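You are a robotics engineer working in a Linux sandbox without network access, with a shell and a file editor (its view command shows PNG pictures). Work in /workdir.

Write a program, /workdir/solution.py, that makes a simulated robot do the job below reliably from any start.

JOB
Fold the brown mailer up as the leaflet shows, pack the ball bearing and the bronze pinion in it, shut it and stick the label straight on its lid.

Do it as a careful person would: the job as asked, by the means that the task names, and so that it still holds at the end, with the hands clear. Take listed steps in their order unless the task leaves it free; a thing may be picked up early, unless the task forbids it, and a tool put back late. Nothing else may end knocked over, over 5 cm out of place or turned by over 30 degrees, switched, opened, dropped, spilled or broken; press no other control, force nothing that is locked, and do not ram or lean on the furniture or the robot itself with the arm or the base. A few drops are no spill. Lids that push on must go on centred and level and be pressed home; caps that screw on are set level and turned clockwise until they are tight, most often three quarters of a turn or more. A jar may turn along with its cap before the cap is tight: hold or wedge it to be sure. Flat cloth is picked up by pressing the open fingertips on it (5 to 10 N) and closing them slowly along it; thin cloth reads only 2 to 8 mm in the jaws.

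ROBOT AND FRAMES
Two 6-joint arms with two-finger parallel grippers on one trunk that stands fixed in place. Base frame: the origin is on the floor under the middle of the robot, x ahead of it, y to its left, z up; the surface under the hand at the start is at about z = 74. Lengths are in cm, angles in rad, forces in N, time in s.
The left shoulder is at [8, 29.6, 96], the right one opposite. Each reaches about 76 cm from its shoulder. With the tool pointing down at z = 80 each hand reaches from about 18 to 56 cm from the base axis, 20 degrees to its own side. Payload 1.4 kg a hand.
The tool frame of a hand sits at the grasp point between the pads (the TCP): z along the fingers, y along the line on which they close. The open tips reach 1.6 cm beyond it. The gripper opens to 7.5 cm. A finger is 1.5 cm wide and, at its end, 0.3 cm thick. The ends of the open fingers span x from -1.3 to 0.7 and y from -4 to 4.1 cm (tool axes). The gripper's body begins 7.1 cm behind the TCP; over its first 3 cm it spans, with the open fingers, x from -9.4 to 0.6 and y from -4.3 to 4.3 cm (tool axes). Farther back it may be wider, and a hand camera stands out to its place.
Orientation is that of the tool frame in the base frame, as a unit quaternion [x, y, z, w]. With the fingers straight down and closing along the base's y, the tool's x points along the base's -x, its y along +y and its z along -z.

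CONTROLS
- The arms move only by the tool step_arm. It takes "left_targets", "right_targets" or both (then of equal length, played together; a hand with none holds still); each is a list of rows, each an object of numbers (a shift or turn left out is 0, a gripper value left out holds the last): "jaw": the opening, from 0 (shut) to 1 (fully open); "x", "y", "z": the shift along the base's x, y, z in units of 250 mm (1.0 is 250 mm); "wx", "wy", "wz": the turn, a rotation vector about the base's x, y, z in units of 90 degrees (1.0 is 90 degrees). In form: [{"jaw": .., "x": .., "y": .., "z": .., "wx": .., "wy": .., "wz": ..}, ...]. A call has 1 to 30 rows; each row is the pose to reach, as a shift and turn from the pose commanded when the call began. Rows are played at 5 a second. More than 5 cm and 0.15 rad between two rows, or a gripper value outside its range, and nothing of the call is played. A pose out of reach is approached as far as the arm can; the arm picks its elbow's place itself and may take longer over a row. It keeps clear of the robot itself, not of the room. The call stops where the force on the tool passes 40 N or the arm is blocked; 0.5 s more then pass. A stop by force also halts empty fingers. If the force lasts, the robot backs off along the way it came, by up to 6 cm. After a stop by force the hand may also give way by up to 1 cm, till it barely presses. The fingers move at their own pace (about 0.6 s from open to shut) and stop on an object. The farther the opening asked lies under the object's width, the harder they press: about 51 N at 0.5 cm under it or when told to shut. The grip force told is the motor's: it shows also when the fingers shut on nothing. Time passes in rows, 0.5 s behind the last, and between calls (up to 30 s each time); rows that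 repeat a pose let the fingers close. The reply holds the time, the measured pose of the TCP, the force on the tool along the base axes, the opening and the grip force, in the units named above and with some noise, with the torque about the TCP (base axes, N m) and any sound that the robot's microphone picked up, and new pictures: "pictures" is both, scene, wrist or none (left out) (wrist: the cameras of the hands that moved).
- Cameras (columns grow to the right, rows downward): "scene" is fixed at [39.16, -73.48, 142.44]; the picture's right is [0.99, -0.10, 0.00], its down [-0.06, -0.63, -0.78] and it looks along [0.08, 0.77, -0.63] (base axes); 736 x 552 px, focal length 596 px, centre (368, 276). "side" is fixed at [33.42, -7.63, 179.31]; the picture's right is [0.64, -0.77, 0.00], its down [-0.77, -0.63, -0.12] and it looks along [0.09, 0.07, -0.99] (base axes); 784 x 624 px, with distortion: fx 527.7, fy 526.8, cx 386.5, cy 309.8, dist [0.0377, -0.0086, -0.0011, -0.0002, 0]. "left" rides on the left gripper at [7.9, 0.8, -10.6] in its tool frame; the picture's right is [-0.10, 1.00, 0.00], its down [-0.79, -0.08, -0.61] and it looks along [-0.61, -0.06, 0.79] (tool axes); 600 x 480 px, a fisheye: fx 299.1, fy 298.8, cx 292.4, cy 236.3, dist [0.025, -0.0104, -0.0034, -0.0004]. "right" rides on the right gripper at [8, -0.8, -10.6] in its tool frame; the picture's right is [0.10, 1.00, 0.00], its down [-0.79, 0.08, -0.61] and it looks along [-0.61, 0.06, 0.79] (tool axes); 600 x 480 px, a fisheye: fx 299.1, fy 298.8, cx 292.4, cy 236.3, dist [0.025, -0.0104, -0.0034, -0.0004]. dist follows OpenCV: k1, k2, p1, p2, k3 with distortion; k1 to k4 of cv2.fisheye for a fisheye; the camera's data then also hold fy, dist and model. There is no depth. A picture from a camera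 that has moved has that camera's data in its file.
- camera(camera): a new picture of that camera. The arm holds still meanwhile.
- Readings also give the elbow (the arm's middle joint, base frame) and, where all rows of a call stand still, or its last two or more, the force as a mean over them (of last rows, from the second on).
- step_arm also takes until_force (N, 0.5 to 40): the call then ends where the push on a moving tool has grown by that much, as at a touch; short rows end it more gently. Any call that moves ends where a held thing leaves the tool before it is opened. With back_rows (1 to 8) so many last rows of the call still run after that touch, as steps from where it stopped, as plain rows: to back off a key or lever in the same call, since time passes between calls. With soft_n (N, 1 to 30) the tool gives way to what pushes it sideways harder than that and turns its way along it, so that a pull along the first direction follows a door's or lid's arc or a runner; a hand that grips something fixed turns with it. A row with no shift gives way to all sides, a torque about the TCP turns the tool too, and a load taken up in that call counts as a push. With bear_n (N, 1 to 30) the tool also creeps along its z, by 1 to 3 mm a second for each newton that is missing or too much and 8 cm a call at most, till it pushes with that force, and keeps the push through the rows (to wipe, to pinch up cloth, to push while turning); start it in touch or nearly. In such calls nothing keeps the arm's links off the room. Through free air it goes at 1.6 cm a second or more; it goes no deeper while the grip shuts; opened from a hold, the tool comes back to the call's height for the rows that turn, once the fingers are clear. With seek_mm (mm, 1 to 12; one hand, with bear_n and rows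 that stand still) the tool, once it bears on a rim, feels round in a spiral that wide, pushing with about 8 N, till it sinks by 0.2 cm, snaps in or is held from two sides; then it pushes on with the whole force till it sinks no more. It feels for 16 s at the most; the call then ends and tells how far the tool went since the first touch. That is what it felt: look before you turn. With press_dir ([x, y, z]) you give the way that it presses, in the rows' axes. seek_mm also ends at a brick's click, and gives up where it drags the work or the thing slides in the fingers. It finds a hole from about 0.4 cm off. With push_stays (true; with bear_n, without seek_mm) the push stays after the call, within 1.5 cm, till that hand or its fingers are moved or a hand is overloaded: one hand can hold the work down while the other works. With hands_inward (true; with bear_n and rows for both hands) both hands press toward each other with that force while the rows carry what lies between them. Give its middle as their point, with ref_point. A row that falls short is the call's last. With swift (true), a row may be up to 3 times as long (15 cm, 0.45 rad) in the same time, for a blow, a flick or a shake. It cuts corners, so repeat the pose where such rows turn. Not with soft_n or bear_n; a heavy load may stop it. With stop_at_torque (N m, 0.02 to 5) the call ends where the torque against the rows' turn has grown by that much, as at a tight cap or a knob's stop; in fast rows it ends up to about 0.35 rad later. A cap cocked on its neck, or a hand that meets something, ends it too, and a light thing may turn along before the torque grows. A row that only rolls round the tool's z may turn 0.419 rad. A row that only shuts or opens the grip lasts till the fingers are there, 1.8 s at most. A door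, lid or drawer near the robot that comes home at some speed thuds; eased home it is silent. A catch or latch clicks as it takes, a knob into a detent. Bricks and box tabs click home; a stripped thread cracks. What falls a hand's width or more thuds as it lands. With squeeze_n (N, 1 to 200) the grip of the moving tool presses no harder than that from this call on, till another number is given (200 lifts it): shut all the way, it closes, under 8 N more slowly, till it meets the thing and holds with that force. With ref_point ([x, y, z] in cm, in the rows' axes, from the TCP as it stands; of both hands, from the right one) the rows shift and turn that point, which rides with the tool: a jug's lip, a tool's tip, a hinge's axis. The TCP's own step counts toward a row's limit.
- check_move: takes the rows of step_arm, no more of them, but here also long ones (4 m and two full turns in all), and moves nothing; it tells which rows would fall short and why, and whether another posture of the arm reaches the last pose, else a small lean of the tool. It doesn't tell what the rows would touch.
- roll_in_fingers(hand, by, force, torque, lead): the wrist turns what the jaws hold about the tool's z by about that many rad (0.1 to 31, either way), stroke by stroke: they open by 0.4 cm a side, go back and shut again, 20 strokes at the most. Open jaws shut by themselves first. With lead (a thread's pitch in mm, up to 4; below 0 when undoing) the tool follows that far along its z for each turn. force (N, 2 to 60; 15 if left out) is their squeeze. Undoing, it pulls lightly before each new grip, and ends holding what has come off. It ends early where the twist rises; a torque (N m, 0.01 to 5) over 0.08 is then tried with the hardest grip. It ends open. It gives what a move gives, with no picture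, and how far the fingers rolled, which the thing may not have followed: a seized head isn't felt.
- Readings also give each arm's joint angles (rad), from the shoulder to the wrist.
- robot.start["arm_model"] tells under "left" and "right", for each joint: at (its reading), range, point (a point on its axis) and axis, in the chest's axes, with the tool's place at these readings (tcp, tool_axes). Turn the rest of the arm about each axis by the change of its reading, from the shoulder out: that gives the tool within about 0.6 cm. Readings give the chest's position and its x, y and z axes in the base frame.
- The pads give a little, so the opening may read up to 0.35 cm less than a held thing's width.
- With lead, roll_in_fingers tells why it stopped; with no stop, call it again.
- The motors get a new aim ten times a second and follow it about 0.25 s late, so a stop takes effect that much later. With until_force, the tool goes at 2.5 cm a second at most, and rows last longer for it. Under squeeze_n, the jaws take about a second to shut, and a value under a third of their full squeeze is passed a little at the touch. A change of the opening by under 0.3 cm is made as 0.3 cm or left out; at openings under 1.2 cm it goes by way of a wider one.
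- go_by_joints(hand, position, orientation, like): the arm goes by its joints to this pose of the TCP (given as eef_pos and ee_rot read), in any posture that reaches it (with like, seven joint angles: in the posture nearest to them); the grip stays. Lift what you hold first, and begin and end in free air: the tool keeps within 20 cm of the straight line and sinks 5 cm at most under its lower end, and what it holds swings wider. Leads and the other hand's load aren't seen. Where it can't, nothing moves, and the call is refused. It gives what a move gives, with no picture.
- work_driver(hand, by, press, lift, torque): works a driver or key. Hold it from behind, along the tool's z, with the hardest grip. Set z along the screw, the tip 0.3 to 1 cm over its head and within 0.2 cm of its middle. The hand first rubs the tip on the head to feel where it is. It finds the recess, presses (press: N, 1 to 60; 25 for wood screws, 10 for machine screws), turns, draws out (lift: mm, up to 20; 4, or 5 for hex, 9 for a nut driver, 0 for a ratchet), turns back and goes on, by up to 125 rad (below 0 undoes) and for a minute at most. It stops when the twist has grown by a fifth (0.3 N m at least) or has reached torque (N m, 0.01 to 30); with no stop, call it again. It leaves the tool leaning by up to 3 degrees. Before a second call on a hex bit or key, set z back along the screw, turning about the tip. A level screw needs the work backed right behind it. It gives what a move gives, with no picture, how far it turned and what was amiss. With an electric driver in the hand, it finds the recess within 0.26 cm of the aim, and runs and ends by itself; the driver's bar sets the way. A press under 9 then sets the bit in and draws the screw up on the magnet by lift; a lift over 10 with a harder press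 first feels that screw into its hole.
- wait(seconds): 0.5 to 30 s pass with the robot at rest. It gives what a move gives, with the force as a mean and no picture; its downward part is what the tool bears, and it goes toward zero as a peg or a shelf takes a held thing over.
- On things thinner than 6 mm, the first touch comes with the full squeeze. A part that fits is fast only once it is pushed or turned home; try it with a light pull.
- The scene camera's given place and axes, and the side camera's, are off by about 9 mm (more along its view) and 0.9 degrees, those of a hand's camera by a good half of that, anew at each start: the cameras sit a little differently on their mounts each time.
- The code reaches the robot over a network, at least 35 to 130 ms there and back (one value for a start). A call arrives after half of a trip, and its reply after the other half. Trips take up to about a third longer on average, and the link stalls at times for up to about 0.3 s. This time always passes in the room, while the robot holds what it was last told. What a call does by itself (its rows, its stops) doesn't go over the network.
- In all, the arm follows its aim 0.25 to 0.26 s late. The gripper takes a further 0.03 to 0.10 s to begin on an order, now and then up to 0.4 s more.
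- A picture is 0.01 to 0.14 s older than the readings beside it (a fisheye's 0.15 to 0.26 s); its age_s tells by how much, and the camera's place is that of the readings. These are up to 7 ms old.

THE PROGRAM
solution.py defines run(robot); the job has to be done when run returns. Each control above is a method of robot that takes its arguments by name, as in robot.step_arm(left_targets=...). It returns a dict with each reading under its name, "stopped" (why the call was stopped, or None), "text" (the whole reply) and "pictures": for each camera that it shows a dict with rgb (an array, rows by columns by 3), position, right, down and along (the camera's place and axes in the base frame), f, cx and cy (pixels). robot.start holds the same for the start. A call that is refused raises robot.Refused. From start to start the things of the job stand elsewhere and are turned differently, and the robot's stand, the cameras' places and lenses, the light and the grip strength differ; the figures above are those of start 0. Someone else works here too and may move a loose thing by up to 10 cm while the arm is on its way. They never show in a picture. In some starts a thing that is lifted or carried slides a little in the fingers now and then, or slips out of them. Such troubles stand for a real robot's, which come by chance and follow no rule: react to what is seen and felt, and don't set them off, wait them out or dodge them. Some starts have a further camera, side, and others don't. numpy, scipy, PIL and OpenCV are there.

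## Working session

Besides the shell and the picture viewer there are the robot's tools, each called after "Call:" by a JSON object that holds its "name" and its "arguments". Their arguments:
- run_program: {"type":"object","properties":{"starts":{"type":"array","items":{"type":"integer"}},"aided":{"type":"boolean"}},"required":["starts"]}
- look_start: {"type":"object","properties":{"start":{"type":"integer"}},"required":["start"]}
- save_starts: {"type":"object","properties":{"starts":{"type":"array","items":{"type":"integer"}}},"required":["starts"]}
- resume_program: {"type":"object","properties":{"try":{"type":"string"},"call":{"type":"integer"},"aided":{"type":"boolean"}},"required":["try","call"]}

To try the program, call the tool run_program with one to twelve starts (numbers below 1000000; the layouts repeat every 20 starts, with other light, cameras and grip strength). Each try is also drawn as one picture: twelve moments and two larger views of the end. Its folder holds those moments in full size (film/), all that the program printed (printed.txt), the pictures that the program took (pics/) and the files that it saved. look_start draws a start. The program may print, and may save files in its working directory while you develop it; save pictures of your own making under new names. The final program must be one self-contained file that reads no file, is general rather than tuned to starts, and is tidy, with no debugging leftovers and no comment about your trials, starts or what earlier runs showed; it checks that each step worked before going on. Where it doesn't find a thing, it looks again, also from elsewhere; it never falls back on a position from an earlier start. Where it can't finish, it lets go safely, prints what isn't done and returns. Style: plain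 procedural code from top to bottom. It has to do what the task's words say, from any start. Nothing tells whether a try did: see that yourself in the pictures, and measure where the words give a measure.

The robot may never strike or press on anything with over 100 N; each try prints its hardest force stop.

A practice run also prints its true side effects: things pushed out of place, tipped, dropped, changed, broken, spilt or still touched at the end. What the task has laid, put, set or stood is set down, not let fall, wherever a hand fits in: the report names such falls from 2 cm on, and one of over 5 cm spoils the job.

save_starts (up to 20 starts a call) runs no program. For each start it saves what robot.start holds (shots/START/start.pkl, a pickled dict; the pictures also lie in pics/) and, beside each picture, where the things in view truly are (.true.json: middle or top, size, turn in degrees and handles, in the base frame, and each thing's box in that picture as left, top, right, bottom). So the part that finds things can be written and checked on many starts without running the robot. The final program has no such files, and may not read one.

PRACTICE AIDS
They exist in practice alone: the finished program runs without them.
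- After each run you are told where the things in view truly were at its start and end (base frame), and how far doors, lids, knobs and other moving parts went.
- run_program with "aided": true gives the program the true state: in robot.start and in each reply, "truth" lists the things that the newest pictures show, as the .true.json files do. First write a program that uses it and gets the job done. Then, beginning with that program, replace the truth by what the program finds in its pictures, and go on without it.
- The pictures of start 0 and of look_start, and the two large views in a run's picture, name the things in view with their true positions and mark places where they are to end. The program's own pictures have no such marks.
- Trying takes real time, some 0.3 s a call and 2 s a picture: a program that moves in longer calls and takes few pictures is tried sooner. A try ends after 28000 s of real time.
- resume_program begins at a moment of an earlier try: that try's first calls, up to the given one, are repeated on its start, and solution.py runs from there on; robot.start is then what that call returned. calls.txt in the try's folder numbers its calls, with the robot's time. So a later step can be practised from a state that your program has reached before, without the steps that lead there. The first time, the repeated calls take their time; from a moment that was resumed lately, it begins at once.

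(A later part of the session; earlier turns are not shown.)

```bash
cd /workdir/my; cat p3.py
```

```text
# ---------------------------------------------------------------- folding

PRESSER = aimed(-90, 38, -90)
FRONT_GRIP = astride(87, 38)
EAR_GRIP = aimed(0, 32)
WALL_GRIP = aimed(0, 25)
EARS = np.array([0.6, 9, 1.8])
WALL = np.array([-1, 9, 2.5])


def down(force):
    return np.array([0, 0, -force])


def both(path, **options):
    move(path(1), path(-1), **options)


def touch(k, point, R, force):
    """A hand's way gently down onto a surface, to press on it there."""
    return ([spot(k, np.add(point, (0, 0, up)), R) for up in (2.4, 0.9, 0.4, 0.2)]
            + [spot(k, point, R, force=down(share)) for share in (1, 3, force)])


def survey():
    """Finds the blank and looks at it from the arms' working postures, to calibrate on it."""
    postures = [
        ((-2, 8, 16), aimed(-20, 20)), ((0, 9, 5), WALL_GRIP), ((2.5, 9, 6), aimed(0, 50)),
        ((6, 8, 13), aimed(-10, 65)), ((8, 8, 13), aimed(-50, 60)), ((4, 8, 12), aimed(-90, 58)),
        ((-2, 14, 11), rx(-45) @ WALL_GRIP), ((0, 2, 8), aimed(-40, 25)), ((2, 8, 6), aimed(-40, 50, -45)),
        ((1.3, 1.5, 6), PRESSER), ((20, 7, 10), aimed(-76, 54, -75)), ((2, 2, 14), aimed(-118, 32, -78)),
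        ((0, 9, 6), aimed(-75, 20, -75)), ((-2, 8, 14), aimed(-30, 20)), ((-6, 4, 7), FRONT_GRIP),
        ((-10, 4.5, 7), astride(60)), ((-3, 3, 9), astride(42, 35)), ((4, 3, 16), astride(108, 58)),
        ((6, 0, 19), astride(90, 38)), ((13, 0, 13), astride(12, 36)), ((0, 2, 10), astride(28)),
        ((6, 10, 12), rz(-50) @ astride(28)), ((6, 10, 12), rz(-50) @ astride(50)), ((-2, 8, 16), aimed(-20, 20))]
    names = [name for name in ('scene', 'side') if name in STATE['robot'].start['pictures']]
    for _ in range(3):
        STATE.update(box=WORKPLACE, cameras={}, folds={})
        both(lambda k: spot(k, (-5, 28, 20), aimed(-20, 15), 1))
        box = search([look(name) for name in names], WORKPLACE, {}, [(2.5, 8, 10, 8), (.8, 3, 3, 3), (.3, 2, 1, 2)])
        views = []
        for k in HAND:
            for point, R in postures:
                move(spot(k, point, R, 1), hold=1)
                views.append(look(k))
            move(spot(k, (-5, 28, 20), aimed(-20, 15), 1))
        if calibrate(views, [look(name) for name in names], box):
            STATE['edge'] = table_edge(views)
            return
    raise RuntimeError('the flat mailer is not to be made out')


def drag_to_edge():
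    """Slides the blank under two fingertips till its front wall overhangs the table's edge."""
    target, R, press = np.array([STATE['edge'] + 9.3, 4, 0]), aimed(-75, 20, -75), 9
    for _ in range(4):
        both(lambda k: spot(k, (0, 9, 5), R))
        locate()
        if np.all(np.abs(STATE['box'] - target) < [0.5, 1, 2.5]):
            return
        both(lambda k: [spot(k, (0, 9, 5), R)] + touch(k, (0, 9, 0), R, press), hold=1)
        starts = {k: spot(k, (0, 9, 0), R) for k in HAND}
        STATE['box'] = target

        def slide(k):
            end = spot(k, (0, 9, 0), R)
            way = end['tip'] - starts[k]['tip']
            force = 0.55 * press * way / np.linalg.norm(way) + down(press)
            return [goal(k, point['tip'], point['R'], force=force) for point in (starts[k], end)]

        both(slide, step=0.6, hold=1)
        both(lambda k: spot(k, (0, 9, 0), R))
    raise RuntimeError('the blank does not slide to the edge')


def let_up(u, v, height, R=PRESSER):
    return [spot(-1, (u, v, 0.3), R), spot(-1, (u, v, height), R)]


def under_front(u, z=-1.5):
    return spot(1, (u, 4.5, z), astride(60), 1, -1)


def crease_back():
    """Lifts the blank by its front edge against the held back wall, so that the lid stays off the table."""
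    def lift(angle, effort=1):
        c, s = cs(angle)
        force = effort * np.interp(angle, [0, 8], [1.5, 2]) * np.array([s, 0, c]) + 1.3 * np.array([c, 0, -s])
        return spot(1, (5.9 - 17.7 * c, 4.5, 17.7 * s) + 2 * astride(60)[:, 2], astride(60), 1, -1, force)

    move(under_front(-12.6, 6), spot(-1, (9.5, 1.5, 2.5), PRESSER))
    move(touch(-1, (9.5, 1.5, 0.1), PRESSER, 25))
    move([under_front(-12.6), under_front(-11.2)])
    move([lift(angle) for angle in range(0, 56, 5)], hold=1)
    move([lift(angle, 0.3) for angle in range(50, -1, -5)] + [under_front(-11.4)], hold=1)
    move(let_up(9.5, 1.5, 4) + [spot(-1, (1.3, 1.5, 4), PRESSER)] + touch(-1, (1.3, 1.5, 0.1), PRESSER, 27))
    locate({'back': 15})


def fold_front():
    """Folds the front wall over flat, from where it springs back to upright."""
    def sweep(angle, effort=1):
        c, s = cs(angle)
        R = astride(np.interp(angle, [60, 120], [60, 80]), np.interp(angle, [20, 55], [0, 28]))
        push = np.interp(angle, [0, 10, 60, 120], [3, 5, 5.5, 4.5]) * np.array([s, 0, c])
        inward = np.interp(angle, [0, 40, 90, 130, 180], [2, 0, 0, 2, 0]) * np.array([c, 0, -s])
        point = ((-5.9 - 6.1 * c, 4.5, 6.1 * s) + astride(60)[:, 2] * (1.8 - angle / 120) if angle < 60 else
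                 (-5.9 - 4.8 * c - 0.3 * s, 4.5, 4.8 * s + 0.15 - 0.3 * c))
        return spot(1, point, R, 1, -1, effort * (push + inward))

    move([under_front(-12.6), under_front(-11.2)] + [sweep(angle) for angle in range(0, 181, 5)])
    move(sweep(180, 3.5), hold=3)
    move([sweep(angle, 0) for angle in range(170, 69, -10)] + [spot(1, (-9, 4.5, 9), astride(85, 25))])
    locate({'front': 87, 'left front ear': -38, 'right front ear': -38})


def fold_back():
    """Raises the back wall by the lid and overbends it, while the right hand holds its side flap."""
    def sweep(angle, effort=1, radius=None, slide=0, offset=0):
        c, s = cs(angle)
        normal, outward = np.array([-s, 0, c]), np.array([c, 0, s])
        R = aimed(*blend(angle, [13, 45, 75, 100, 112, 148, 160],
                         [(-66, 56, -75), (-76, 54, -75), (-88, 44, -72), (-105, 34, -72), (-118, 32, -78),
                          (-125, 22, -80), (-120, 15, -80)]))
        r, v, depth, gap = ((radius, np.interp(radius, [5, 15], [-2, 2]), 0, 0.4) if radius else
                            blend(angle, [75, 95, 120], [(19.3, 7.7, 2.2, .8), (18.5, 5, 0, .5), (15, 2, 0, .4)]))
        force = (normal - slide * outward) * effort * np.interp(angle, [10, 30, 130, 160], [10, 22, 28, 45]) / r
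        return spot(1, (5.9, v, 0.15) + r * outward + depth * R[:, 2] - gap * normal + offset, R, force=force)

    holder = aimed(-25, 25, -25)
    move([spot(1, (-2, 14, 14), aimed(-40, 30, 20)), sweep(13, 0, offset=(0, 4, 5))],
         let_up(1.3, 1.5, 10) + [spot(-1, (1, 19, 9), holder)])
    move(sweep(13, 0, offset=(0, 4, -1.4)), touch(-1, (1, 19, 0.1), holder, 25))
    move(sweep(13, 0, offset=(0, 0, -1.4)))
    move([sweep(angle) for angle in range(15, 121, 5)])
    move([sweep(122, 1, radius, 0.6) for radius in np.arange(14.5, 4.4, -1)], hold=1)
    move([sweep(angle, 1, 4.5) for angle in range(125, 163, 3)])
    move(sweep(164, 2.5, 4.5), hold=2)
    move([sweep(angle, 0.3, 4.5) for angle in range(155, 119, -5)]
         + [sweep(angle, 0, radius) for angle, radius in ((115, 8), (110, 12), (100, 16), (90, 18))]
         + [sweep(80, 0), sweep(75, 0), spot(1, (11, 12, 20), aimed(-80, 35, -70))])
    move(let_up(1, 19, 8, holder))
    locate({'back': 84})


def on_front(k, z=3, jaw=0, force=0):
    return spot(k, (-6.1, 4, z), FRONT_GRIP, jaw, force=down(force))


def hold_front(k):
    move([spot(k, (-4, 14, 13), aimed(-10, 20, 50), 0.6), on_front(k, 9, 0.6), on_front(k, 3, 0.6)])
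    move(on_front(k), hold=4)
    move(on_front(k, force=12))
    require(0.08 < reading(k, 'width') < 0.45, 'the front wall is not in the jaws')


def release_front(k):
    move(on_front(k))
    move(on_front(k, 3, 0.5), hold=3)
    move([spot(k, (-6.1, 7.5, 8.5), FRONT_GRIP, 0.5), spot(k, (-4, 16, 14), FRONT_GRIP, 0.5)])


def fold_back_ear(k):
    def sweep(angle, effort=1):
        c, s = cs(angle)
        R = aimed(*blend(angle, [-30, 0, 30, 55, 80, 105, 135, 163],
                         [(-110, 35, -85), (-88, 42, -70), (-70, 50, -60), (-55, 50, -55), (-40, 50, -45),
                          (-25, 50, -30), (-25, 50, -30), (-12, 48, -25)]))
        force = np.array([-c, -s, 0]) * effort * np.interp(angle, [-30, 30, 160], [0, 1.2, 2])
        return spot(k, (6.05 - 4.4 * s + 0.5 * c, 9 + 4.4 * c + 0.5 * s, 1.6), R, force=force)

    move([spot(k, point, aimed(-105, 30, -85)) for point in ((11, 16, 12), (11.5, 13, 1.6))])
    move([sweep(angle) for angle in range(-30, 61, 10)])
    move([sweep(angle) for angle in (*range(70, 161, 10), 164)], hold=1)
    move([sweep(angle, 0) for angle in range(150, 59, -15)] + [spot(k, (1, 14, 9), aimed(-40, 35, -20))])


def fold_front_ear(k):
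    """One finger sweeps the ear round, and then the jaws squeeze it flat on the front wall."""
    R = astride(88, 35)

    def sweep(u, v, force=(0, 0, 0)):
        return spot(k, (u, v, 3.2), R, max(0, u + 7) / 7.5, 1, force)

    move([spot(k, (-10.5, 10, 9), R), sweep(-10.5, 10)])
    move([sweep(-9, 11, (1, 1, 0)), sweep(-7, 12, (1.5, 0, 0)), sweep(-5, 12, (1.5, 0, 0)),
          sweep(-3.3, 11.3, (1, -1, 0)), sweep(-2.7, 9.5, (0, -1.5, 0)), sweep(-2.7, 6, (-0.5, -1.5, 0))],
         step=0.7, hold=1)
    move([sweep(-4.5, 6), spot(k, (-5.55, 6, 3.2), R, 0.19)], step=0.5, hold=3)
    move([sweep(-4.5, 6), sweep(-2.7, 6), sweep(-2.7, 9), sweep(-2.7, 11)], step=1, hold=1)
    move([spot(k, (-2.7, 11, 9), R, 0.55, 1), spot(k, (-4, 16, 14), FRONT_GRIP, 0.6)])


def fold_ears(k):
    """Folds in both ears of one side while the other hand holds the front wall."""
    hold_front(-k)
    fold_back_ear(k)
    fold_front_ear(k)
    locate({f'{HAND[k]} back ear': 85, f'{HAND[k]} front ear': 86, 'back': 68})
    if k > 0:
        release_front(-k)
        locate()


def hold_ears():
    """The right hand pulls the back wall upright by its ear and then grips both ears together."""
    R = aimed(0, 40)
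    move([spot(-1, (0, 10, 10), R, 0.5), spot(-1, (3.6, 9.2, 4), R, 0.5)])
    move(spot(-1, (3.6, 9.2, 4), R), hold=5, squeeze_n=12)
    move([spot(-1, (2.6, 9, 3), R, force=(-0.7, 0, -1)), spot(-1, (1.8, 9, 1.8), R, force=(-1, 0, -5))],
         step=0.5, hold=1)
    move(spot(-1, (1.8, 9, 1.8), R, 0.3), hold=2)
    move(spot(-1, EARS, EAR_GRIP, 0.3))
    move(spot(-1, EARS, EAR_GRIP), hold=5, squeeze_n=200)
    require(0.08 < reading(-1, 'width') < 0.8, 'the ears are not in the jaws')
    release_front(1)
    locate({'back': 85})


def roll_wall(k, held, grip):
    """Raises a side wall and rolls it over the ears, while the other hand holds the far side."""
    def leaning(lean):
        return rx(-lean) @ WALL_GRIP

    def rise(angle):
        c, s = cs(angle)
        r, depth, gap = blend(angle, [45, 75], [(12.7, 2, 0.9), (11, 0, 0.45)])
        normal = np.array([0, -s, c])
        point = np.interp(angle, [30, 75], [-3.8, -1.5]), 9.33 + r * c, 0.14 + r * s
        return spot(k, point + depth * leaning(45)[:, 2] - gap * normal, leaning(45),
                    force=normal * np.interp(angle, [0, 90], [8, 19]) / r)

    def roll(angle):
        (c, s), (half_c, half_s) = cs(angle), cs(angle / 2)
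        point = np.array([-1.5, 9.33 - 0.67 * half_s - 4.5 * s + 0.25 * c, 6.25 + 0.67 * half_c + 4.5 * c + 0.25 * s])
        lean = np.interp(angle, [0, 60, 110, 155], [45, 30, 22, 0])
        width = (np.interp(angle, [70, 100], [10.6, 9.5]) - point[1]) / cs(lean)[0]
        force = blend(angle, range(0, 181, 30), [(0, -3, 0), (0, -3, -1.7), (0, -2.2, -3.2), (0, -1.5, -4),
                                                 (0, -2, -3.3), (0, -3, -2), (0, -3, 0)])
        return spot(k, point, leaning(lean), max(0, width) / 7.5, -1, force)

    move([spot(k, (-4, 22, 12), leaning(30)), spot(k, (-3.8, 24.2, 1.2), leaning(45))],
         spot(-k, held + [0, 0, 1.2], rx(-6) @ grip))
    move(spot(k, (-3.5, 20.3, 1), leaning(45)))
    move([rise(angle) for angle in (12, 15, 20)], spot(-k, held + [0, 0, 0.2], grip))
    move([rise(angle) for angle in range(25, 91, 5)], hold=1)
    move([roll(angle) for angle in range(0, 91, 6)], hold=1)
    move([roll(angle) for angle in range(95, 156, 5)], hold=1)
    STATE['sounds'] = ''
    move(spot(k, (-1.5, 7.9, 0.5), WALL_GRIP, 0.42, force=down(5)), step=0.5, hold=2)
    move(spot(k, (-1.5, 8.6, 0.5), WALL_GRIP, force=down(1)), hold=4, squeeze_n=200)
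    locate({f'{HAND[k]} {name}': angle for name, angle in (('outer wall', 90), ('wall top', 75), ('inner wall', 105))})


def latch_wall(k):
    """Presses the rolled wall down with the palm and loosens the jaws, so that its tabs click home."""
    R = aimed(0, 50)

    def palm(z, jaw, force):
        return spot(k, (2.5, 9, z), R, jaw, 0, down(force), np.cross(R @ [0.5, 0, -8.3], down(force)))

    move(spot(k, (-1.5, 9, 0.8), WALL_GRIP, 0.17), hold=2)
    move([spot(k, (0, 9, 2), aimed(0, 35), 0.17), palm(2.1, 0.17, 0), palm(1.5, 0.17, 3)], hold=1)
    for force in (15, 18, 22, 25):
        move(palm(1.5, 0, 3), hold=4, squeeze_n=20)
        move(palm(1.3, 0, force), hold=1)
        move(palm(1.3, 0.2, force), hold=4, squeeze_n=200)
        move(palm(1.5, 0.2, 3))
        if STATE['sounds'].count('click') >= 2:
            break
    move(palm(2.3, 0.25, 0))
    require('click' in STATE['sounds'], 'the tabs do not click')
    locate({f'{HAND[k]} wall top': 90, f'{HAND[k]} inner wall': 89, 'back': 88, 'front': 89})
    move(spot(k, WALL, WALL_GRIP, 0.25))
    move(spot(k, WALL, WALL_GRIP), hold=4)


def release_ears():
    move(spot(-1, EARS, EAR_GRIP, 0.3), hold=3)
    move([spot(-1, (-1, 9, 9), EAR_GRIP, 0.3), spot(-1, (-1.5, 16, 12), EAR_GRIP)])
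    locate()


def carry_box():
    """Takes the box by both side walls from the table's edge to where it is packed."""
    lifted = WALL + [0, 0, 0.7]
    both(lambda k: spot(k, lifted, WALL_GRIP))
    STATE['box'] = PACKING_PLACE
    both(lambda k: [spot(k, lifted, WALL_GRIP), spot(k, WALL, WALL_GRIP, force=down(1))], step=1.5, hold=1)
    both(lambda k: spot(k, WALL, WALL_GRIP, 0.3), hold=2)
    both(lambda k: [spot(k, (-1, 9, 9), WALL_GRIP, 0.3), spot(k, (-6, 20, 15), WALL_GRIP, 1)])
    locate()
```

```bash
cd /workdir/my; cat p4.py p4b.py p5.py parts.py; cat mk.py dev.py dev_extra.py
```

```text
# ---------------------------------------------------------------- packing and shutting

def pack(name, u, v, tilt):
    diameter, weight = PARTS[name]['diameter'], (0, 0, PARTS[name]['weight'])
    move([spot(1, (-3, 20, 10), WALL_GRIP, 1), goal(1, (46, 34, 87), aimed(0, 5), 1)], hold=1)
    centre = find_part(name)
    R, upright = aimed(np.degrees(np.arctan2(centre[1] - 29.6, centre[0] - 8)), tilt), aimed(0, tilt)
    move([goal(1, centre + [0, 0, 9], R, 1), goal(1, centre + [0, 0, 4], R, 1)], hold=1)
    centre = find_part(name)
    grasp = centre - [0, 0, 0.4]
    move([goal(1, grasp + [0, 0, 3], R, 1), goal(1, grasp, R, 1)], step=1, hold=1)
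    move(goal(1, grasp, R), hold=3, squeeze_n=200)
    require(abs(reading(1, 'width') - diameter) < 0.6, f'the {name} is not in the jaws')
    move([goal(1, grasp + [0, 0, 3], R, force=weight), goal(1, in_box((u - 1.5, 20, 9)), R, force=weight),
          spot(1, (u - 1.5, v + 2, 9), upright, force=weight), spot(1, (u - 0.5, v, 7.5), upright, force=weight)])
    locate()
    move([spot(1, (u, v, 1.5), upright, force=weight), spot(1, (u, v, 0.7), upright, force=down(2))], step=1, hold=1)
    jaw = (diameter + 0.6) / 7.5
    move(spot(1, (u, v, 0.7), upright, jaw), hold=3)
    move([spot(1, (u - 0.3, 0.8 * v, 4), upright, jaw), spot(1, (u - 1.5, 0.8 * v, 9), upright, jaw)], step=2)
    locate()


def fold_wings():
    """Both hands crease the lid's wings in a pinch, then sweep them round and squeeze them flat."""
    def on_lid(v, ahead):
        return 6.11 - ahead, v, 12.4

    def tool(angle):
        return aimed(angle - 90, 58 + angle / 11)

    def pinch(k, angle, radius, jaw=0, twist=0):
        c, s = cs(angle)
        return spot(k, on_lid(8.23 + radius * c, radius * s), tool(angle), jaw, torque=(0, 0, twist))

    def sweep(k, angle, effort=1):
        c, s = cs(angle)
        r = np.interp(angle, [90, 150], [3.4, 2.6])
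        ahead = r * s - 0.3 * c
        force = np.array([-max(c, 0), -s, 0]) * effort * np.interp(angle, [45, 95], [0, 11]) / r
        return spot(k, on_lid(8.23 + r * c + 0.3 * s, ahead), tool(0), max(0, ahead + 0.8) / 7.5, -1, force)

    both(lambda k: [spot(k, (0, 20, 17), aimed(-45, 40), 0.5), pinch(k, 0, 8, 0.5), pinch(k, 0, 2, 0.5)])
    both(lambda k: pinch(k, 0, 2), hold=4)
    require(all(0.08 < reading(k, 'width') < 0.45 for k in HAND), 'the wings are not in the jaws')
    both(lambda k: [pinch(k, angle, 2, 0, min(angle, 15)) for angle in range(10, 91, 10)], hold=2)
    both(lambda k: [pinch(k, angle, 2) for angle in range(80, 39, -10)] + [pinch(k, 40, 2, 0.3)], hold=2)
    both(lambda k: [pinch(k, 40, 7, 0.3), pinch(k, 0, 7)])
    locate({'left wing': 42, 'right wing': 42, 'lid': 0})
    both(lambda k: [sweep(k, angle) for angle in range(0, 91, 10)], hold=1)
    both(lambda k: [sweep(k, angle) for angle in range(100, 141, 10)], hold=1)
    both(lambda k: [sweep(k, 155, 0.5), spot(k, on_lid(5.63, 0.3), tool(0), 0.07)], hold=4)
    both(lambda k: [sweep(k, angle, 0) for angle in range(150, 69, -20)], hold=1)
    both(lambda k: [spot(k, on_lid(15, 3), tool(0), 0.55, -1), spot(k, (2, 20, 18), aimed(-45, 40))])
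    locate({'left wing': 93, 'right wing': 93})


def on_tuck(opening, bend, radius, v, outside):
    """A point by the tuck flap, with the lid open and the flap bent by these angles."""
    (lid_c, lid_s), (c, s) = cs(opening), cs(opening - bend)
    return np.array([5.9 - 11.44 * lid_c - radius * c + outside * s, v, 6.2 + 11.44 * lid_s + radius * s + outside * c])


def fold_tuck():
    """The right hand bends the tuck flap while it leans the lid back; the left holds the box down."""
    def pinch(opening, bend, jaw=0, effort=0, radius=2):
        c, s = cs(opening)
        return spot(-1, on_tuck(opening, bend, radius, 0, 0), astride(opening - bend, 36), jaw, 0,
                    3.2 * effort * np.array([s, 0, c]), (0, -20 * effort, 0))

    def holder(point, force=0):
        return spot(1, point, astride(65, 52), force=down(force))

    move([spot(-1, (2, 16, 24), astride(80, 45), 0.5), spot(-1, on_tuck(91, 0, 4, 11, 0), astride(91, 50), 0.5),
          spot(-1, on_tuck(91, 0, 2.5, 4, 0), astride(91, 45), 0.5), pinch(91, 0, 0.5)],
         [holder((-3, 14, 12)), holder((-2.5, 7.3, 8)), holder((-2.5, 7.3, 5.9))])
    move(pinch(91, 0), holder((-2.5, 7.3, 5.9), 15), hold=5)
    require(0.08 < reading(-1, 'width') < 0.45, 'the tuck flap is not in the jaws')
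    move([pinch(91 + 59 * part, 142 * part, 0, min(1, 8 * part)) for part in np.linspace(0.05, 1, 20)], hold=2)
    move([pinch(150 - 65 * part, 142 - 67 * part, 0, 1 - 1.3 * part) for part in np.linspace(0.1, 1, 10)], hold=1)
    move(pinch(88, 74, 0.35), hold=2)
    move([pinch(88, 74, 0.35, 0, 7), spot(-1, (-4, 16, 20), astride(50, 45))],
         [holder((-2.5, 7.3, 5.9)), holder((-3, 12, 10))])
    locate({'tuck': 73, 'lid': -3})


def close_lid():
    """The left jaws straddle the lid's corner, keep the flap bent, guide it in and press the lid home."""
    def straddle(opening, bend, gap=0, force=(0, 0, 0)):
        pitch = opening + 22
        across, normal = (np.array([s, 0, c]) for c, s in (cs(pitch), cs(opening)))
        point = on_tuck(opening, bend, 3.7, 3, 0.14)
        width = (0.14 + gap - (point - on_tuck(opening, 0, 0, 3, 0)) @ normal) / (across @ normal)
        return spot(1, point + across * width / 2, astride(pitch, np.interp(pitch, [60, 110], [35, 58])),
                    min(1, width / 7.5), 0, force)

    def bending(bend):
        c, s = cs(88 - bend)
        force = np.interp(bend, [72, 142], [0, 19]) * np.interp(bend, [100, 124], [1, 0.3]) / 3.7
        return straddle(88, bend, np.interp(bend, [75, 124], [1.3, 0]), -force * np.array([s, 0, c]))

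    def lowering(opening):
        c, s = cs(opening)
        return straddle(opening, 124, 0, np.interp(opening, [40, 80], [0.5, 2]) * np.array([c, 0, -s])
                        - np.interp(opening, [70, 88], [1.75, 0]) * np.array([s, 0, c]))

    def pressing(opening, force, width=6.5, pitch=88):
        return spot(1, on_tuck(opening, 0, -3.4, 3, 0.14), astride(pitch, 35), width / 7.5, 1, down(force))

    move([spot(1, (-2, 16, 21), astride(90, 55), 0.7), straddle(88, 45, 2), straddle(88, 60, 1.5)])
    move([bending(bend) for bend in range(70, 125, 6)], hold=2)
    move([lowering(opening) for opening in range(84, 17, -4)], hold=1)
    move([pressing(19, 3, 3.6, 55), pressing(17, 3, 4, 65), pressing(15, 3, 4.8, 75), pressing(13, 3, 6.5, 86)], hold=1)
    move([pressing(opening, 4) for opening in (10, 7, 4, 0)], hold=1)
    move(pressing(0, 10), hold=2)
    move([pressing(5, 0), pressing(20, 0)])
    move([spot(1, point, astride(85, 35), 0.9) for point in ((-4, 8, 16), (-4, 16, 18))])
    locate({'lid': 91, 'tuck': 88})


# ---------------------------------------------------------------- labelling

LID = 6.2
LABEL_PLACE = np.array([-0.3, -2.1, LID])


def turn_box(target):
    """Slides the shut box to a new pose, clamped between the two hands."""
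    R = aimed(-40, 35, -40)

    def clamp(k, v, z=2.5, force=0):
        return spot(k, (0, v, z), R, force=(0, -force, 0))

    both(lambda k: [clamp(k, 15, 12), clamp(k, 11.5), clamp(k, 9.6), clamp(k, 9.6, force=4)], step=2, hold=1)
    start, paths = STATE['box'], {1: [], -1: []}
    for part in np.linspace(0.1, 1, 10):
        STATE['box'] = start + (target - start) * part
        for k in HAND:
            paths[k].append(clamp(k, 9.6, force=4))
    both(paths.get, hold=1)
    both(lambda k: [clamp(k, 9.6), clamp(k, 11.5), clamp(k, 15, 12)], step=2)
    locate()


def over_feeder():
    move(goal(-1, (45, -30, 92), aimed(0, 5), 1), hold=1)
    return find_label()


def peel_label():
    """Pinches the label's free end between level jaws and draws it up off the feeder."""
    move(spot(-1, (-3, 22, 17), WALL_GRIP, 1))
    centre, heading = over_feeder()
    STATE['roll'] = 90 if heading > 3 else -90
    if STATE['roll'] > 0:
        move(spot(-1, (-3, 22, 17), WALL_GRIP))
        turn_box(np.array([43.5, 1, 22]))
        move(spot(-1, (-3, 22, 17), WALL_GRIP, 1))
        centre, heading = over_feeder()

    def at(ahead, up, jaw=0):
        return goal(-1, centre + rz(heading) @ [ahead, 0, up], aimed(heading, 47, STATE['roll']), jaw)

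    move([at(-4, 9, 0.3), at(-5, 3, 0.3)], hold=1)
    centre, heading = find_label()
    move([at(-4.8, 0, 0.3), at(-2.6, 0, 0.3)], step=1, hold=1)
    move(at(-2.6, 0), hold=4)
    move([at(-2.4, 1.5), at(-1.8, 3)], step=0.5, hold=1)
    move([at(-0.5, 5), at(0, 9)], step=0.7, hold=1)


def stick_label():
    """Lays the label's far end on the lid, holds it with the left fingertips, lets go and presses it on."""
    def at(ahead, up, jaw=0, pitch=28):
        return goal(-1, in_box(LABEL_PLACE + [ahead, 0, up]), aimed(STATE['box'][2], 90 - pitch, STATE['roll']), jaw)

    def dab(ahead, up=0.2, force=0):
        return spot(1, LABEL_PLACE + [ahead, 0, up], astride(95, 55), force=down(force))

    move([at(-2, 10), at(-2.2, 5)], spot(1, (5, 2, 16), aimed(-75, 15), 1), hold=1)
    locate()
    move([at(-1.8, 3.2), at(-2.3, 2), at(-2.6, 0.7)], step=0.6, hold=1)
    move([spot(1, (5, 8, 15), astride(95, 55)), spot(1, (4, 4, 10), astride(95, 55)), dab(2.8, 1.4), dab(2.8, force=6)],
         hold=2)
    move(at(-2.6, 0.7, 0.15), hold=3)
    move([at(-4, 0.8, 0.15), at(-6.5, 1, 0.15), at(-7, 4, 0.15, 32)], step=0.6)
    move(dab(2.8, 1.4), goal(-1, in_box((-6, -20, 17)), aimed(STATE['box'][2], 40, STATE['roll']), 0.3))
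    for ahead in (1, -1, -3):
        move([dab(ahead, 1.4), dab(ahead, force=6), dab(ahead, force=6), dab(ahead, 1.4)])
    move([spot(1, (0, 6, 13), astride(95, 55)), spot(1, (0, 2, 14), aimed(-75, 15), 1)], hold=1)
    locate()
    move(spot(1, (-5, 20, 18), aimed(-20, 25), 1))


# ---------------------------------------------------------------- the job

WORKPLACE = np.array([40, 2, 0.0])
PACKING_PLACE = np.array([41, 3.5, 0.0])
PARTS = {'ball bearing': dict(diameter=5.2, height=1.6, weight=1.3),
         'bronze pinion': dict(diameter=5.5, height=1.7, weight=2.7)}
STEPS = [
    ('find the mailer', survey), ('slide it to the edge', drag_to_edge), ('crease the back wall', crease_back),
    ('fold the front wall', fold_front), ('fold the back wall', fold_back),
    ('fold the left ears', fold_ears, 1), ('fold the right ears', fold_ears, -1), ('hold the ears', hold_ears),
    ('roll the left wall', roll_wall, 1, EARS, EAR_GRIP), ('latch the left wall', latch_wall, 1),
    ('let go of the ears', release_ears),
    ('roll the right wall', roll_wall, -1, WALL, WALL_GRIP), ('latch the right wall', latch_wall, -1),
    ('set the box down', carry_box),
    ('pack the ball bearing', pack, 'ball bearing', 1.9, 2.3, 42),
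    ('pack the bronze pinion', pack, 'bronze pinion', -1.6, -2.3, 23),
    ('fold the wings', fold_wings), ('fold the tuck flap', fold_tuck), ('shut the lid', close_lid),
    ('peel the label', peel_label), ('stick the label on', stick_label)]


def prepare(robot):
    STATE.update(robot=robot, reply=robot.start, sounds='')
    for k in HAND:
        load_arm(robot.start, k)


def run(robot):
    prepare(robot)
    for index, (_, step, *arguments) in enumerate(STEPS):
        try:
            step(*arguments)
        except (RuntimeError, robot.Refused) as trouble:
            print(f'Stopped, as {trouble}. Not done:', ', '.join(left[0] for left in STEPS[index:]))
            return
import os
FILES=['p0.py','p1.py','p2.py','p2b.py','p2c.py','p2d.py','p3.py','p4.py','p4b.py','p5.py']
def source():
    d=os.path.dirname(os.path.abspath(__file__))
    return '\n\n\n'.join(open(f'{d}/{f}').read().strip('\n') for f in FILES if os.path.exists(f'{d}/{f}'))+'\n'
"""mk.py [RUNDIR STAGE] [NAME=VALUE...] -> solution.py with harness;  mk.py final -> plain"""
import sys,glob,pickle
sys.path.insert(0,'/workdir/my'); from parts import source
a=[x for x in sys.argv[1:] if '=' not in x]; opts=[x for x in sys.argv[1:] if '=' in x]; s=source()
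if a!=['final']:
    res=None
    if a:
        d=glob.glob(f'/workdir/runs/{a[0]}*')[0]; call,res=pickle.load(open(d+'/marks.pkl','rb'))[int(a[1])]; print('resume',d.split('/')[-1],'call',call)
    s+='\n_run = run; _prepare = prepare; CHEAT = 0; FILM = None; END = 99\n'+''.join(o+'\n' for o in opts)+'RESUME = %r\n'%res+open('/workdir/my/dev.py').read().replace('    else: prepare(spy)\n','    else: _prepare(spy)\n')+'def prepare(robot): pass\n'+open('/workdir/my/dev_extra.py').read()
open('/workdir/solution.py','w').write(s); compile(s,'solution.py','exec'); print(len(source().splitlines()),'lines')


# ================================================================ development harness
import pickle, time, os
np.set_printoptions(precision=1, suppress=True, linewidth=200)
DEV = dict(calls=0, truth={}, log=[], gauge=np.zeros(3), stage=0)
SHORT = {'front wall': 'front', 'back wall': 'back', 'tuck flap': 'tuck', 'left lid wing': 'left wing', 'right lid wing': 'right wing'}
def abbr(n): return ''.join(w[0] for w in n.split()) if ' ' in n else n[:2].upper()
class Spy:
    def __init__(s, r): s.r = r; s.start = r.start; s.Refused = r.Refused; s.note(r.start)
    def note(s, r):
        for t in r.get('truth', []): DEV['truth'][t['name']] = t
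    def __getattr__(s, n):
        def f(**k):
            DEV['calls'] += 1
            if n == 'step_arm' and FILM and FILM[0] <= DEV['stage'] <= FILM[1]: k['pictures'] = 'scene'
            r = getattr(s.r, n)(**k); s.note(r)
            if n == 'step_arm':
                odd = [f'{a}: {v}'[:120] for a, v in r.items() if isinstance(v, str) and a != 'text']
                line = f"{DEV['calls']} " + ' '.join(f"{h[0]} F{np.array(r[h + '_force']).round().astype(int)} w{r[h + '_width']}" for h in HAND.values() if h + '_targets' in k) + ' '.join([''] + odd)
                if 'pictures' in k: line += ' ' + true_text()
                DEV['full'].write(line + '\n')
            return r
        return f
def true_box():
    m = DEV['truth'].get('brown mailer')
    return m and np.array([*m['centre'][:2], (m['yaw'] + 270) % 360 - 180.]) + DEV['gauge']
def true_folds(): return {SHORT.get(n[13:], n[13:]): t['now'] for n, t in DEV['truth'].items() if 'now' in t and SHORT.get(n[13:], n[13:]) in PANELS}
def true_text():
    if not DEV['truth']: return ''
    old = DEV.setdefault('shown', {}); new = {n: a for n, a in true_folds().items() if abs(a - old.get(n, 0)) > 2}; old.update(new)
    return f"{true_box()} t{DEV['truth']['brown mailer']['tilt']} " + ' '.join(f'{abbr(n)}={a:.0f}' for n, a in new.items())
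def say(*a): print(*a, file=DEV['full']); DEV['full'].flush()
def record(kind, views, **more):
    DEV['log'].append(dict(kind=kind, stage=DEV['stage'], calls=DEV['calls'], truth=dict(DEV['truth']), gauge=DEV['gauge'], **more,
        views=[{k: v for k, v in w.items() if k not in ('rgb', 'red', 'yellow', 'warm', 'table', 'card', 'trust')} for w in views]))
_make_view = make_view
def make_view(picture): return dict(_make_view(picture), jpg=cv2.imencode('.png', picture['rgb'])[1])
_look = look
def look(camera):
    v = _look(camera); DEV.setdefault('recent', []).append(v); del DEV['recent'][:-6]; return v
_calibrate = calibrate
def calibrate(*a):
    ok = _calibrate(*a)
    if DEV['truth']: DEV['gauge'] = np.zeros(3); DEV['gauge'] = STATE['box'] - true_box()
    say('calibrated', ok, STATE['box'], 'gauge', DEV['gauge'], list(STATE['cameras']), ARM[1]['errors'], ARM[-1]['errors']); return ok
_locate = locate
def locate(*a, **k):
    before = STATE['box']; DEV['recent'] = []
    try: return _locate(*a, **k)
    finally:
        record('box', DEV['recent'], before=before, folds=dict(STATE['folds']), box=STATE['box'])
        text = f"  @{DEV['calls']} box {STATE['box']} moved {STATE['box'] - before} n{STATE.get('matches', 0):.0f}"
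        if DEV['truth']:
            error = STATE['box'] - true_box(); T = true_folds()
            text += f" ERR {error} " + true_text() + ' | ' + ' '.join(f'{abbr(n)}:{a:.0f}/{T.get(n, 0):.0f}' for n, a in STATE['angles'].items() if abs(a - T.get(n, 0)) > 4)
            if CHEAT and np.abs(error[:2]).max() > .5: STATE['box'] = true_box(); text += ' CHEAT'
        else: text += ' '.join(f' {abbr(n)}:{a:.0f}' for n, a in STATE['angles'].items() if abs(a - STATE['folds'][n]) > 4)
        say(text)
def run(robot):
    DEV['full'] = open('full.txt', 'w'); spy = Spy(robot); marks = {}
    if RESUME:
        st = pickle.loads(RESUME); ARM.update(st['ARM']); STATE.update(st['STATE'], robot=spy, reply=robot.start); DEV.update(st['DEV'])
    else: prepare(spy)
    _steps = list(STEPS)
    def wrap(i, text, step, *args):
        def f():
            if i < DEV['stage'] or i >= END: return
            DEV['stage'] = i; say('==', i, text, '@', DEV['calls'])
            marks[i] = (DEV['calls'], pickle.dumps(dict(ARM=ARM, STATE={k: v for k, v in STATE.items() if k not in ('robot', 'reply', 'views')}, DEV={k: DEV[k] for k in ('calls', 'gauge', 'stage', 'truth')})))
            step(*args)
        return text, f
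    STEPS[:] = [wrap(i, *s) for i, s in enumerate(_steps)]
    try: _run(spy)
    finally:
        STEPS[:] = _steps; say('END', true_text()); pickle.dump(marks, open('marks.pkl', 'wb')); pickle.dump(DEV['log'], open('log.pkl', 'wb'))
_make_rows = make_rows
def make_rows(*a):
    rows, leads = _make_rows(*a)
    if FILM and FILM[0] <= DEV['stage'] <= FILM[1] and len(FILM) > 2 and len(leads) > FILM[2] + 2:
        n = sum(i <= leads[FILM[2] - 1] for i in leads); return {k: r[:n] for k, r in rows.items()}, leads[:n]
    return rows, leads
def find_part(name):
    views = [look(c) for c in (*STATE['cameras'], 1)]; record('part', views, name=name); return DEV['truth'][name]['centre'] + DEV['gauge'] * [1, 1, 0]
def find_label():
    views = [look(c) for c in (*STATE['cameras'], -1)]; record('label', views); t = DEV['truth']['label']; return t['centre'] + DEV['gauge'] * [1, 1, 0], t['yaw'] + 90 + DEV['gauge'][2]
```

```bash
cd /workdir/my; cat dry2.py dryall.sh dry_extra.py off.py show.sh mont.py t33.py; ls ../runs | tail -20; ls ../shots | head -50; nproc
```

```text
"""dry run of the assembled program; usage: dry2.py START [python statements]"""
import sys,pickle,json,glob,numpy as np
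from scipy.spatial.transform import Rotation as Rot
sys.path.insert(0,'/workdir/my'); import kin,geo,srch
from parts import source
exec(source())
np.set_printoptions(precision=1,suppress=True,linewidth=200)
SH={'front':'F','back':'B','lid':'LID','tuck':'tuck'}
for s in('left','right'):
    for n,c in(('front ear','fe'),('back ear','be'),('outer wall','o'),('wall top','t'),('inner wall','i'),('wing','w')): SH[f'{s} {n}']=s[0]+c
CUR=['']; WORST={}
def warn(key,val,*more):
    k=(CUR[0],key)
    if k not in WORST or val<WORST[k][0]: WORST[k]=(round(float(val),1),*more)
class Fake:
    class Refused(Exception): pass
    def __init__(s,n):
        s.start=pickle.load(open(f'/workdir/shots/{n}/start.pkl','rb')); s.A=kin.load(s.start)
        s.T={t['name']:t for f in glob.glob(f'/workdir/shots/{n}/pics/*.true.json') for t in json.load(open(f))['things']}
        s.q={h:np.array(s.start[h+'_joint angles'])[kin.J] for h in s.A}; s.t=0; s.jaw={h:1 for h in s.A}
        f=s.T['label']; s.feeder=(f['centre']+rz(f['yaw']+90)@[4.45,0,-3.8],rz(f['yaw']+90))
    def reply(s):
        r=dict(s.start); r['pictures']={}; r['heard']='click, click'
        for h in s.A: r[h+'_joint angles']=list(np.insert(s.q[h],2,0))
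        return r
    def step_arm(s,**k):
        s.t+=1; hs=[h for h in s.A if h+'_targets' in k]; P0={h:kin.fk(s.A[h],s.q[h]) for h in hs}; last={h:np.zeros(6) for h in hs}
        for i in range(len(k[hs[0]+'_targets'])):
            for h in hs:
                row=k[h+'_targets'][i]; s.jaw[h]=row.get('jaw',s.jaw[h])
                x=np.array([row[a] for a in('x','y','z','wx','wy','wz')])*np.r_[[25]*3,[np.pi/2]*3]
                if np.linalg.norm(x[:3]-last[h][:3])>5 or (Rot.from_rotvec(x[3:])*Rot.from_rotvec(last[h][3:]).inv()).magnitude()>.15: warn('row too long',0,s.t)
                last[h]=x; s.q[h],e=kin.ik(s.A[h],P0[h][0]+x[:3],Rot.from_rotvec(x[3:]).as_matrix()@P0[h][1],s.q[h])
                if e>.3: warn(h+' range',-e,s.t,np.degrees(s.q[h]).round())
            if i%3 and i<len(k[hs[0]+'_targets'])-1: continue
            D={h:geo.parts(h,s.q[h],s.jaw[h],s.A[h]) for h in s.A}
            for h in hs:
                x=geo.platform(D[h])
                if x[0]<2.2: warn(h+' platform',x[0],s.t,x[1])
                for n,v in D[h].items():
                    if n not in('fm','fp') and v[v[:,0]>28,2].min(initial=99)<74.7: warn(h+' table',v[:,2].min()-74,s.t,n)
                    d=np.linalg.norm(np.maximum(abs((v-s.feeder[0])@s.feeder[1])-[6,6,3.75],0),axis=1).min()
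                    if d<1.5: warn(h+' feeder',d,s.t,n,'row',i,kin.fk(s.A[h],s.q[h])[0],s.feeder[0])
            x=geo.between(D['left'],D['right'])
            if x[0]<1.5: warn('arms',x[0],s.t,*x[1:])
        return s.reply()
_inv=inverse
def inverse(model,tip,R,q):
    q,e=_inv(model,tip,R,q)
    if e>.1: warn('IK '+('l' if model is ARM[1]['real'] else 'r'),-e,robot.t+1,np.degrees(q).round())
    return q,e
def locate(folds=None): STATE['folds'].update(folds or {}); STATE['angles']=dict(STATE['folds'])
def look(c): return None
def search(*a): return None
def table_edge(v): return 28
def require(*a): pass
def calibrate(*a):
    m=robot.T['brown mailer']; STATE['box']=np.array([*m['centre'][:2],m['yaw']+90.]); return True
def find_part(name,*a): return np.array(robot.T[name]['centre'])
robot=Fake(int(sys.argv[1])); SKIP=()
exec(open('/workdir/my/dry_extra.py').read())
if len(sys.argv)>2: exec(sys.argv[2])
prepare(robot)
for i,(text,step,*args) in enumerate(STEPS):
    CUR[0]=f'{i} {text}'; step(*args)
for k,v in WORST.items(): print(*k,*v)
print('calls',robot.t)
seq 0 19 | xargs -P2 -I{} sh -c "python3 dry2.py {} \"$1\" 2>&1 | grep -v -E 'right table.*plate|^calls|peel the label right feeder 0.[3-9] [0-9]* f[mp]' | sed 's/^/{}: /'"
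def find_label(*a): t=robot.T['label']; return np.array(t['centre']),t['yaw']+90
def usecal(n):
    A=pickle.load(open(f'/workdir/my/cal_{n}.pkl','rb'))[0]; c=calibrate
    def cal(*a):
        for k in HAND: ARM[k].update(errors=A[k]['errors'],real=corrected(ARM[k]['nominal'],A[k]['errors']))
        return c(*a)
    globals().update(calibrate=cal,table_edge=lambda v:{2:27.35,7:27.2,16:27.6,11:28.75}[n])
"""offline helpers: load logged views"""
import sys,pickle,glob; sys.path.insert(0,'/workdir/my'); from parts import source
exec(source()); np.set_printoptions(precision=1,suppress=True,linewidth=200)
SHORT={'front wall':'front','back wall':'back','tuck flap':'tuck','left lid wing':'left wing','right lid wing':'right wing'}
def abbr(n): return ''.join(w[0] for w in n.split()) if ' ' in n else n[:2].upper()
def revive(w):
    rgb=cv2.imdecode(w['jpg'],1); v=make_view(dict(w,rgb=rgb,position=w['p'],right=w['R'][:,0],down=w['R'][:,1],along=w['R'][:,2])); return dict(w,**v,raw=rgb)
def entries(pat,kind):
    for d in sorted(glob.glob(f'/workdir/runs/{pat}')):
        for e in pickle.load(open(d+'/log.pkl','rb')):
            if e['kind']==kind:
                e['run']=d.split('/')[-1]; e['T']={SHORT.get(n[13:],n[13:]):t['now'] for n,t in e['truth'].items() if 'now' in t}; yield e
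#!/bin/sh
# show.sh RUN [FROM TO [all]]
for d in /workdir/runs/$1*; do echo "## $d" | sed 's/.*runs.//'
awk -v a=${2:-0} -v b=${3:-99} -v all=${4:-0} '/^==/{s=$2; if(s>=a&&s<=b&&all!="0")print; next} s>=a&&s<=b&&(all!="0"||/@|stopped|heard|reach|END|^ /){print s": "$0}' $d/full.txt | sed 's/ moved [^]]*\]//; s/ [lr][fb]e:[0-9]*\/[0-9]*//g; s/  */ /g' | cut -c1-170; done
#!/usr/bin/env python3
"""mont.py RUN CAM [sel] [cols] [scale] [crop x0,y0,x1,y1] [gamma] -> my/a.png ; RUN = number or 'last'; CAM regex; sel python slice or list"""
import sys,glob,os,re,cv2,numpy as np
out='/workdir/my/a.png'
if os.path.exists(out): os.remove(out)
a=sys.argv[1:]+[None]*7
runs=sorted(glob.glob('/workdir/runs/*'),key=lambda p:int(os.path.basename(p).split('_')[0]))
run=glob.glob("/workdir/runs/"+a[0]+"*")[0] if "_" in a[0] else runs[int(a[0].replace('last','-1'))] if a[0][0] in 'l-' else [r for r in runs if int(os.path.basename(r).split('_')[0])==int(a[0])][0]
if a[1]=='film': fs=sorted(glob.glob(run+'/film/*.png'))
elif a[1].startswith('own'): fs=sorted(f for f in glob.glob(run+'/**/*.jpg',recursive=True) if re.search(a[1][3:],os.path.basename(f)))
else: fs=sorted(f for f in glob.glob(run+'/pics/*.png') if re.search(a[1],os.path.basename(f)))
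print(run,len(fs))
if a[2] and a[2]!='-':
    fs=eval('fs[%s]'%a[2]) if ':' in a[2] else [fs[int(k)] for k in a[2].split(',')]
cols=int(a[3] or 3); sc=float(a[4] or 1); g=float(a[6] or 1)
ims=[]
for f in fs:
    im=cv2.imread(f)
    if re.search('pics/.*(left|right)',f): im=im[::-1,::-1].copy()
    if a[5] and a[5]!='-':
        x0,y0,x1,y1=map(int,a[5].split(',')); im=im[y0:y1,x0:x1]
    im=cv2.resize(im,None,fx=sc,fy=sc,interpolation=cv2.INTER_CUBIC if sc>1 else cv2.INTER_AREA)
    im=(255*(im/255.)**g).astype(np.uint8)
    cv2.putText(im,os.path.basename(f)[:-4],(4,16),0,.5,(0,255,255),1); ims.append(im)
H=max(i.shape[0] for i in ims); W=max(i.shape[1] for i in ims)
M=np.zeros((H*((len(ims)+cols-1)//cols),W*cols,3),np.uint8)
for k,im in enumerate(ims): M[k//cols*H:k//cols*H+im.shape[0],k%cols*W:k%cols*W+im.shape[1]]=im
cv2.imwrite(out,M); print(M.shape)
from off import *
def coverage(views,box,folds):
    placed=frames(box,folds)
    return np.array([(silhouette(v,placed)*(v['card']-v['table'])).sum()*(np.linalg.norm(v['p']-placed['base'][1])/v['f'])**2 for v in views])
NEW={2:['back'],3:['front'],4:['back'],5:['left back ear','left front ear'],6:['right back ear','right front ear'],8:['left outer wall','left wall top','left inner wall','left wing'],11:['right outer wall','right wall top','right inner wall'],16:['left wing','right wing'],17:['tuck'],18:['lid']}
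for e in entries('059_start1*','box'):
    if e['stage'] not in NEW: continue
    V=[revive(w) for w in e['views']]
    for n in NEW[e['stage']]:
        A=[-30,0,20,40,60,75,90,105]; ex=e['folds'].get(n,0); b=coverage(V,e['box'],e['folds']); S=np.array([coverage(V,e['box'],{**e['folds'],n:a})-b for a in A])
        print(e['run'][4:],e['stage'],abbr(n),'exp',ex,'true',e['T'][n],S.sum(1).round().astype(int),'noside',S[:,[0,2,3]].sum(1).round().astype(int))
046_start2
047_start2
048_start2
049_start2
050_start2
051_start2
052_start2
053_start2
054_start2
055_start11
055_start16
055_start2
055_start7
056_start2
057_start2
058_start2
059_start11
059_start16
059_start2
059_start7
0
1
10
11
12
13
14
15
16
17
18
19
2
3
4
5
6
7
8
9
2
```

```bash
cd /workdir/my; ./show.sh 059_start2 | cut -c1-220; ./show.sh 059_start11 7 12 all | cut -c1-200
```

```text
bash: ./show.sh: Permission denied
bash: ./show.sh: Permission denied
```

```bash
cd /workdir/my; sh show.sh 059_start2 | cut -c1-220; sh show.sh 059_start11 7 12 all | cut -c1-200
```

```text
059_start2
1: @108 box [42.3 -0.5 6.6] n632 ERR [-0. 0. -0.] [42.3 -0.5 6.7] t0 | 
1: @116 box [36.7 3.6 -0.3] n500 ERR [ 0. 0.1 -0. ] [36.7 3.6 -0.3] t0 | 
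2: @126 box [36.7 3.7 -0.4] n269 ERR [-0. -0. -0.1] [36.7 3.7 -0.3] t0 BA=14 | 
3: @134 box [36.7 3.5 -0.4] n388 ERR [ 0. -0.2 -0.1] [36.7 3.7 -0.3] t0 rfe=-39 FR=88 lfe=-39 | 
4: @147 box [36.6 3.6 -0.3] n462 ERR [ 0. -0. 0.] [36.6 3.7 -0.3] t0 rbe=-14 BA=85 lbe=-14 | 
5: @163 box [36.6 3.6 -1.4] n369 ERR [-0. 0. -0.] [36.6 3.6 -1.3] t0 lfe=86 BA=69 lbe=87 | 
5: @170 box [36.6 3.7 -1.9] n476 ERR [-0. 0. 0.5] [36.6 3.7 -2.3] t0 | 
6: @186 box [36.5 3.7 -1.5] n416 ERR [-0. -0. -0.2] [36.5 3.8 -1.3] t0 rfe=87 rbe=87 | 
7: @199 box [36.5 3.7 -1.9] n489 ERR [0. 0.1 0.4] [36.5 3.7 -2.3] t0 rbe=89 BA=85 |
8: @211 box [36.2 3.2 -1.4] n410 ERR [-0. -0.1 -0.1] [36.2 3.3 -1.3] t0 rfe=92 lfe=90 rbe=91 low=90 lwt=70 liw=110 lbe=90 | lwt:75/70 liw:105/110
9: 216 l F[-2 1 19] w1.47 heard: click, click
9: @222 box [36.3 3.4 -2.2] n386 ERR [-0. -0. 0.1] [36.3 3.5 -2.3] t0 lwt=90 liw=89 |
10: @230 box [36.3 3.5 -2.1] n427 ERR [0. 0.1 0.2] [36.3 3.5 -2.3] t0 rfe=87 rbe=87 | 
11: @242 box [36.4 4. -2.2] n351 ERR [ 0. -0.1 0.1] [36.4 4.1 -2.3] t0 rfe=90 row=90 rwt=71 riw=109 rbe=90 | rwt:76/71 riw:105/109
12: 247 r F[-1 0 16] w1.47 heard: click, click
12: @253 box [36.3 3.8 -1.8] n368 ERR [ 0. -0.1 0.5] [36.3 3.9 -2.3] t0 rwt=90 riw=89 BA=89 |
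13: @263 box [40.7 3.6 -0.4] n699 ERR [ 0.1 0. -0. ] [40.6 3.6 -0.3] t0 |
14: @278 box [40.7 3.6 -0.3] n559 ERR [ 0.1 0. -0. ] [40.6 3.6 -0.3] t0 |
14: @285 box [40.7 3.6 -0.3] n599 ERR [ 0.1 0.1 -0. ] [40.6 3.6 -0.3] t0 |
15: @300 box [40.7 3.6 -0.3] n564 ERR [0.1 0.1 0.1] [40.6 3.6 -0.3] t0 |
15: @307 box [40.7 3.6 -0.3] n584 ERR [0.1 0.1 0. ] [40.6 3.6 -0.3] t0 |
16: @322 box [41.1 3.5 0.3] n556 ERR [-0.1 -0. 0.6] [41.1 3.6 -0.3] t0 |
16: @333 box [41.2 3.7 0.4] n658 ERR [ 0.1 0. -0.3] [41.1 3.7 0.7] t0 |
17: @350 box [41.1 3.8 0.6] n668 ERR [ 0. 0. -0.] [41.1 3.8 0.7] t0 |
18: @367 box [39.7 4.1 6.1] n620 ERR [0. 0. 0.4] [39.6 4.1 5.7] t0 | lw:93/88 LI:88/-13 TU:87/75
19: @386 box [42. 1. 13.7] n519 ERR [-0. -0. 0.1] [42. 1. 13.7] t0 | lw:93/88 LI:91/-12 TU:88/75
20: @410 box [43.9 -2. -3.3] n449 ERR [ 0. -0.1 0.1] [43.9 -1.9 -3.3] t0 | liw:93/88 LI:89/-10 TU:85/75
20: @428 box [ 44.9 -6.8 -22.8] n483 ERR [ 0.1 -0. 0.5] [ 44.8 -6.7 -23.3] t0 | LI:85/-15 TU:88/75
20: END [ 44.8 -6.7 -23.3] t0 
059_start11
== 7 hold the ears @ 194
7: 195 r F[-3 -2 1] w3.65
7: 196 r F[-2 -2 1] w0.26
7: 197 r F[-1 1 12] w0.28
7: 198 r F[ 0 -1 3] w2.24
7: 199 r F[ 0 -2 1] w2.24
7: 200 r F[0 0 1] w0.22
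7: 201 l F[ 2 -2 -2] w0.22
7: 202 l F[ 2 0 -1] w3.71
7: 203 l F[ 0 -2 -2] w3.71
7: @207 box [37.9 3.9 -1.9] n478 ERR [-0.1 -0. 0. ] [37.9 4. -1.9] t1 BA=87 rbe=90 |
== 8 roll the left wall @ 207
8: 208 l F[-2 -3 1] w0.0 r F[ 1 2 -2] w0.2
8: 209 l F[ 2 3 -2] w0.0
8: 210 l F[ 2 2 -2] w0.0 r F[-1 -3 3] w0.2
8: 211 l F[1 1 0] w0.0
8: 212 l F[-5 6 8] w6.08
8: 213 l F[1 0 1] w3.07 stopped: stopped in row 14 (left hand): the held thing left the tool; the commanded pose is now the measured one stopped in row 14 (left hand): th
8: 214 l F[-5 7 8] w2.86
8: 215 l F[-2 4 13] w3.23
8: 216 l F[ 1 -1 5] w0.91
8: @220 box [38.2 2.8 -8. ] n360 ERR [-0.2 0. -0.1] [38.4 2.8 -7.9] t0 lfe=90 low=90 lwt=70 liw=110 lw=48 | BA:77/86 low:94/90 lwt:75/70 liw:105/110
== 9 latch the left wall @ 220
9: 221 l F[-2 1 1] w1.3
9: 222 l F[-1 2 7] w1.31
9: 223 l F[-1 1 9] w0.92
9: 224 l F[-4 6 26] w0.92
9: 225 l F[-4 4 21] w1.55
9: 226 l F[2 0 2] w1.54
9: 227 l F[1 2 4] w0.9
9: 228 l F[-4 4 25] w0.9
9: 229 l F[-1 3 23] w1.54
9: 230 l F[0 1 4] w1.54
9: 231 l F[-1 3 5] w0.91
9: 232 l F[-3 3 26] w0.91
9: 233 l F[-3 2 26] w1.52
9: 234 l F[0 0 2] w1.51
9: 235 l F[0 2 4] w0.92
9: 236 l F[-4 4 28] w0.91
9: 237 l F[-2 2 28] w1.54
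9: 238 l F[2 0 3] w1.51
9: 239 l F[ 1 1 -2] w1.91
9: END [ 39. 3.2 -11.9] t0 FR=90 rbe=85
```

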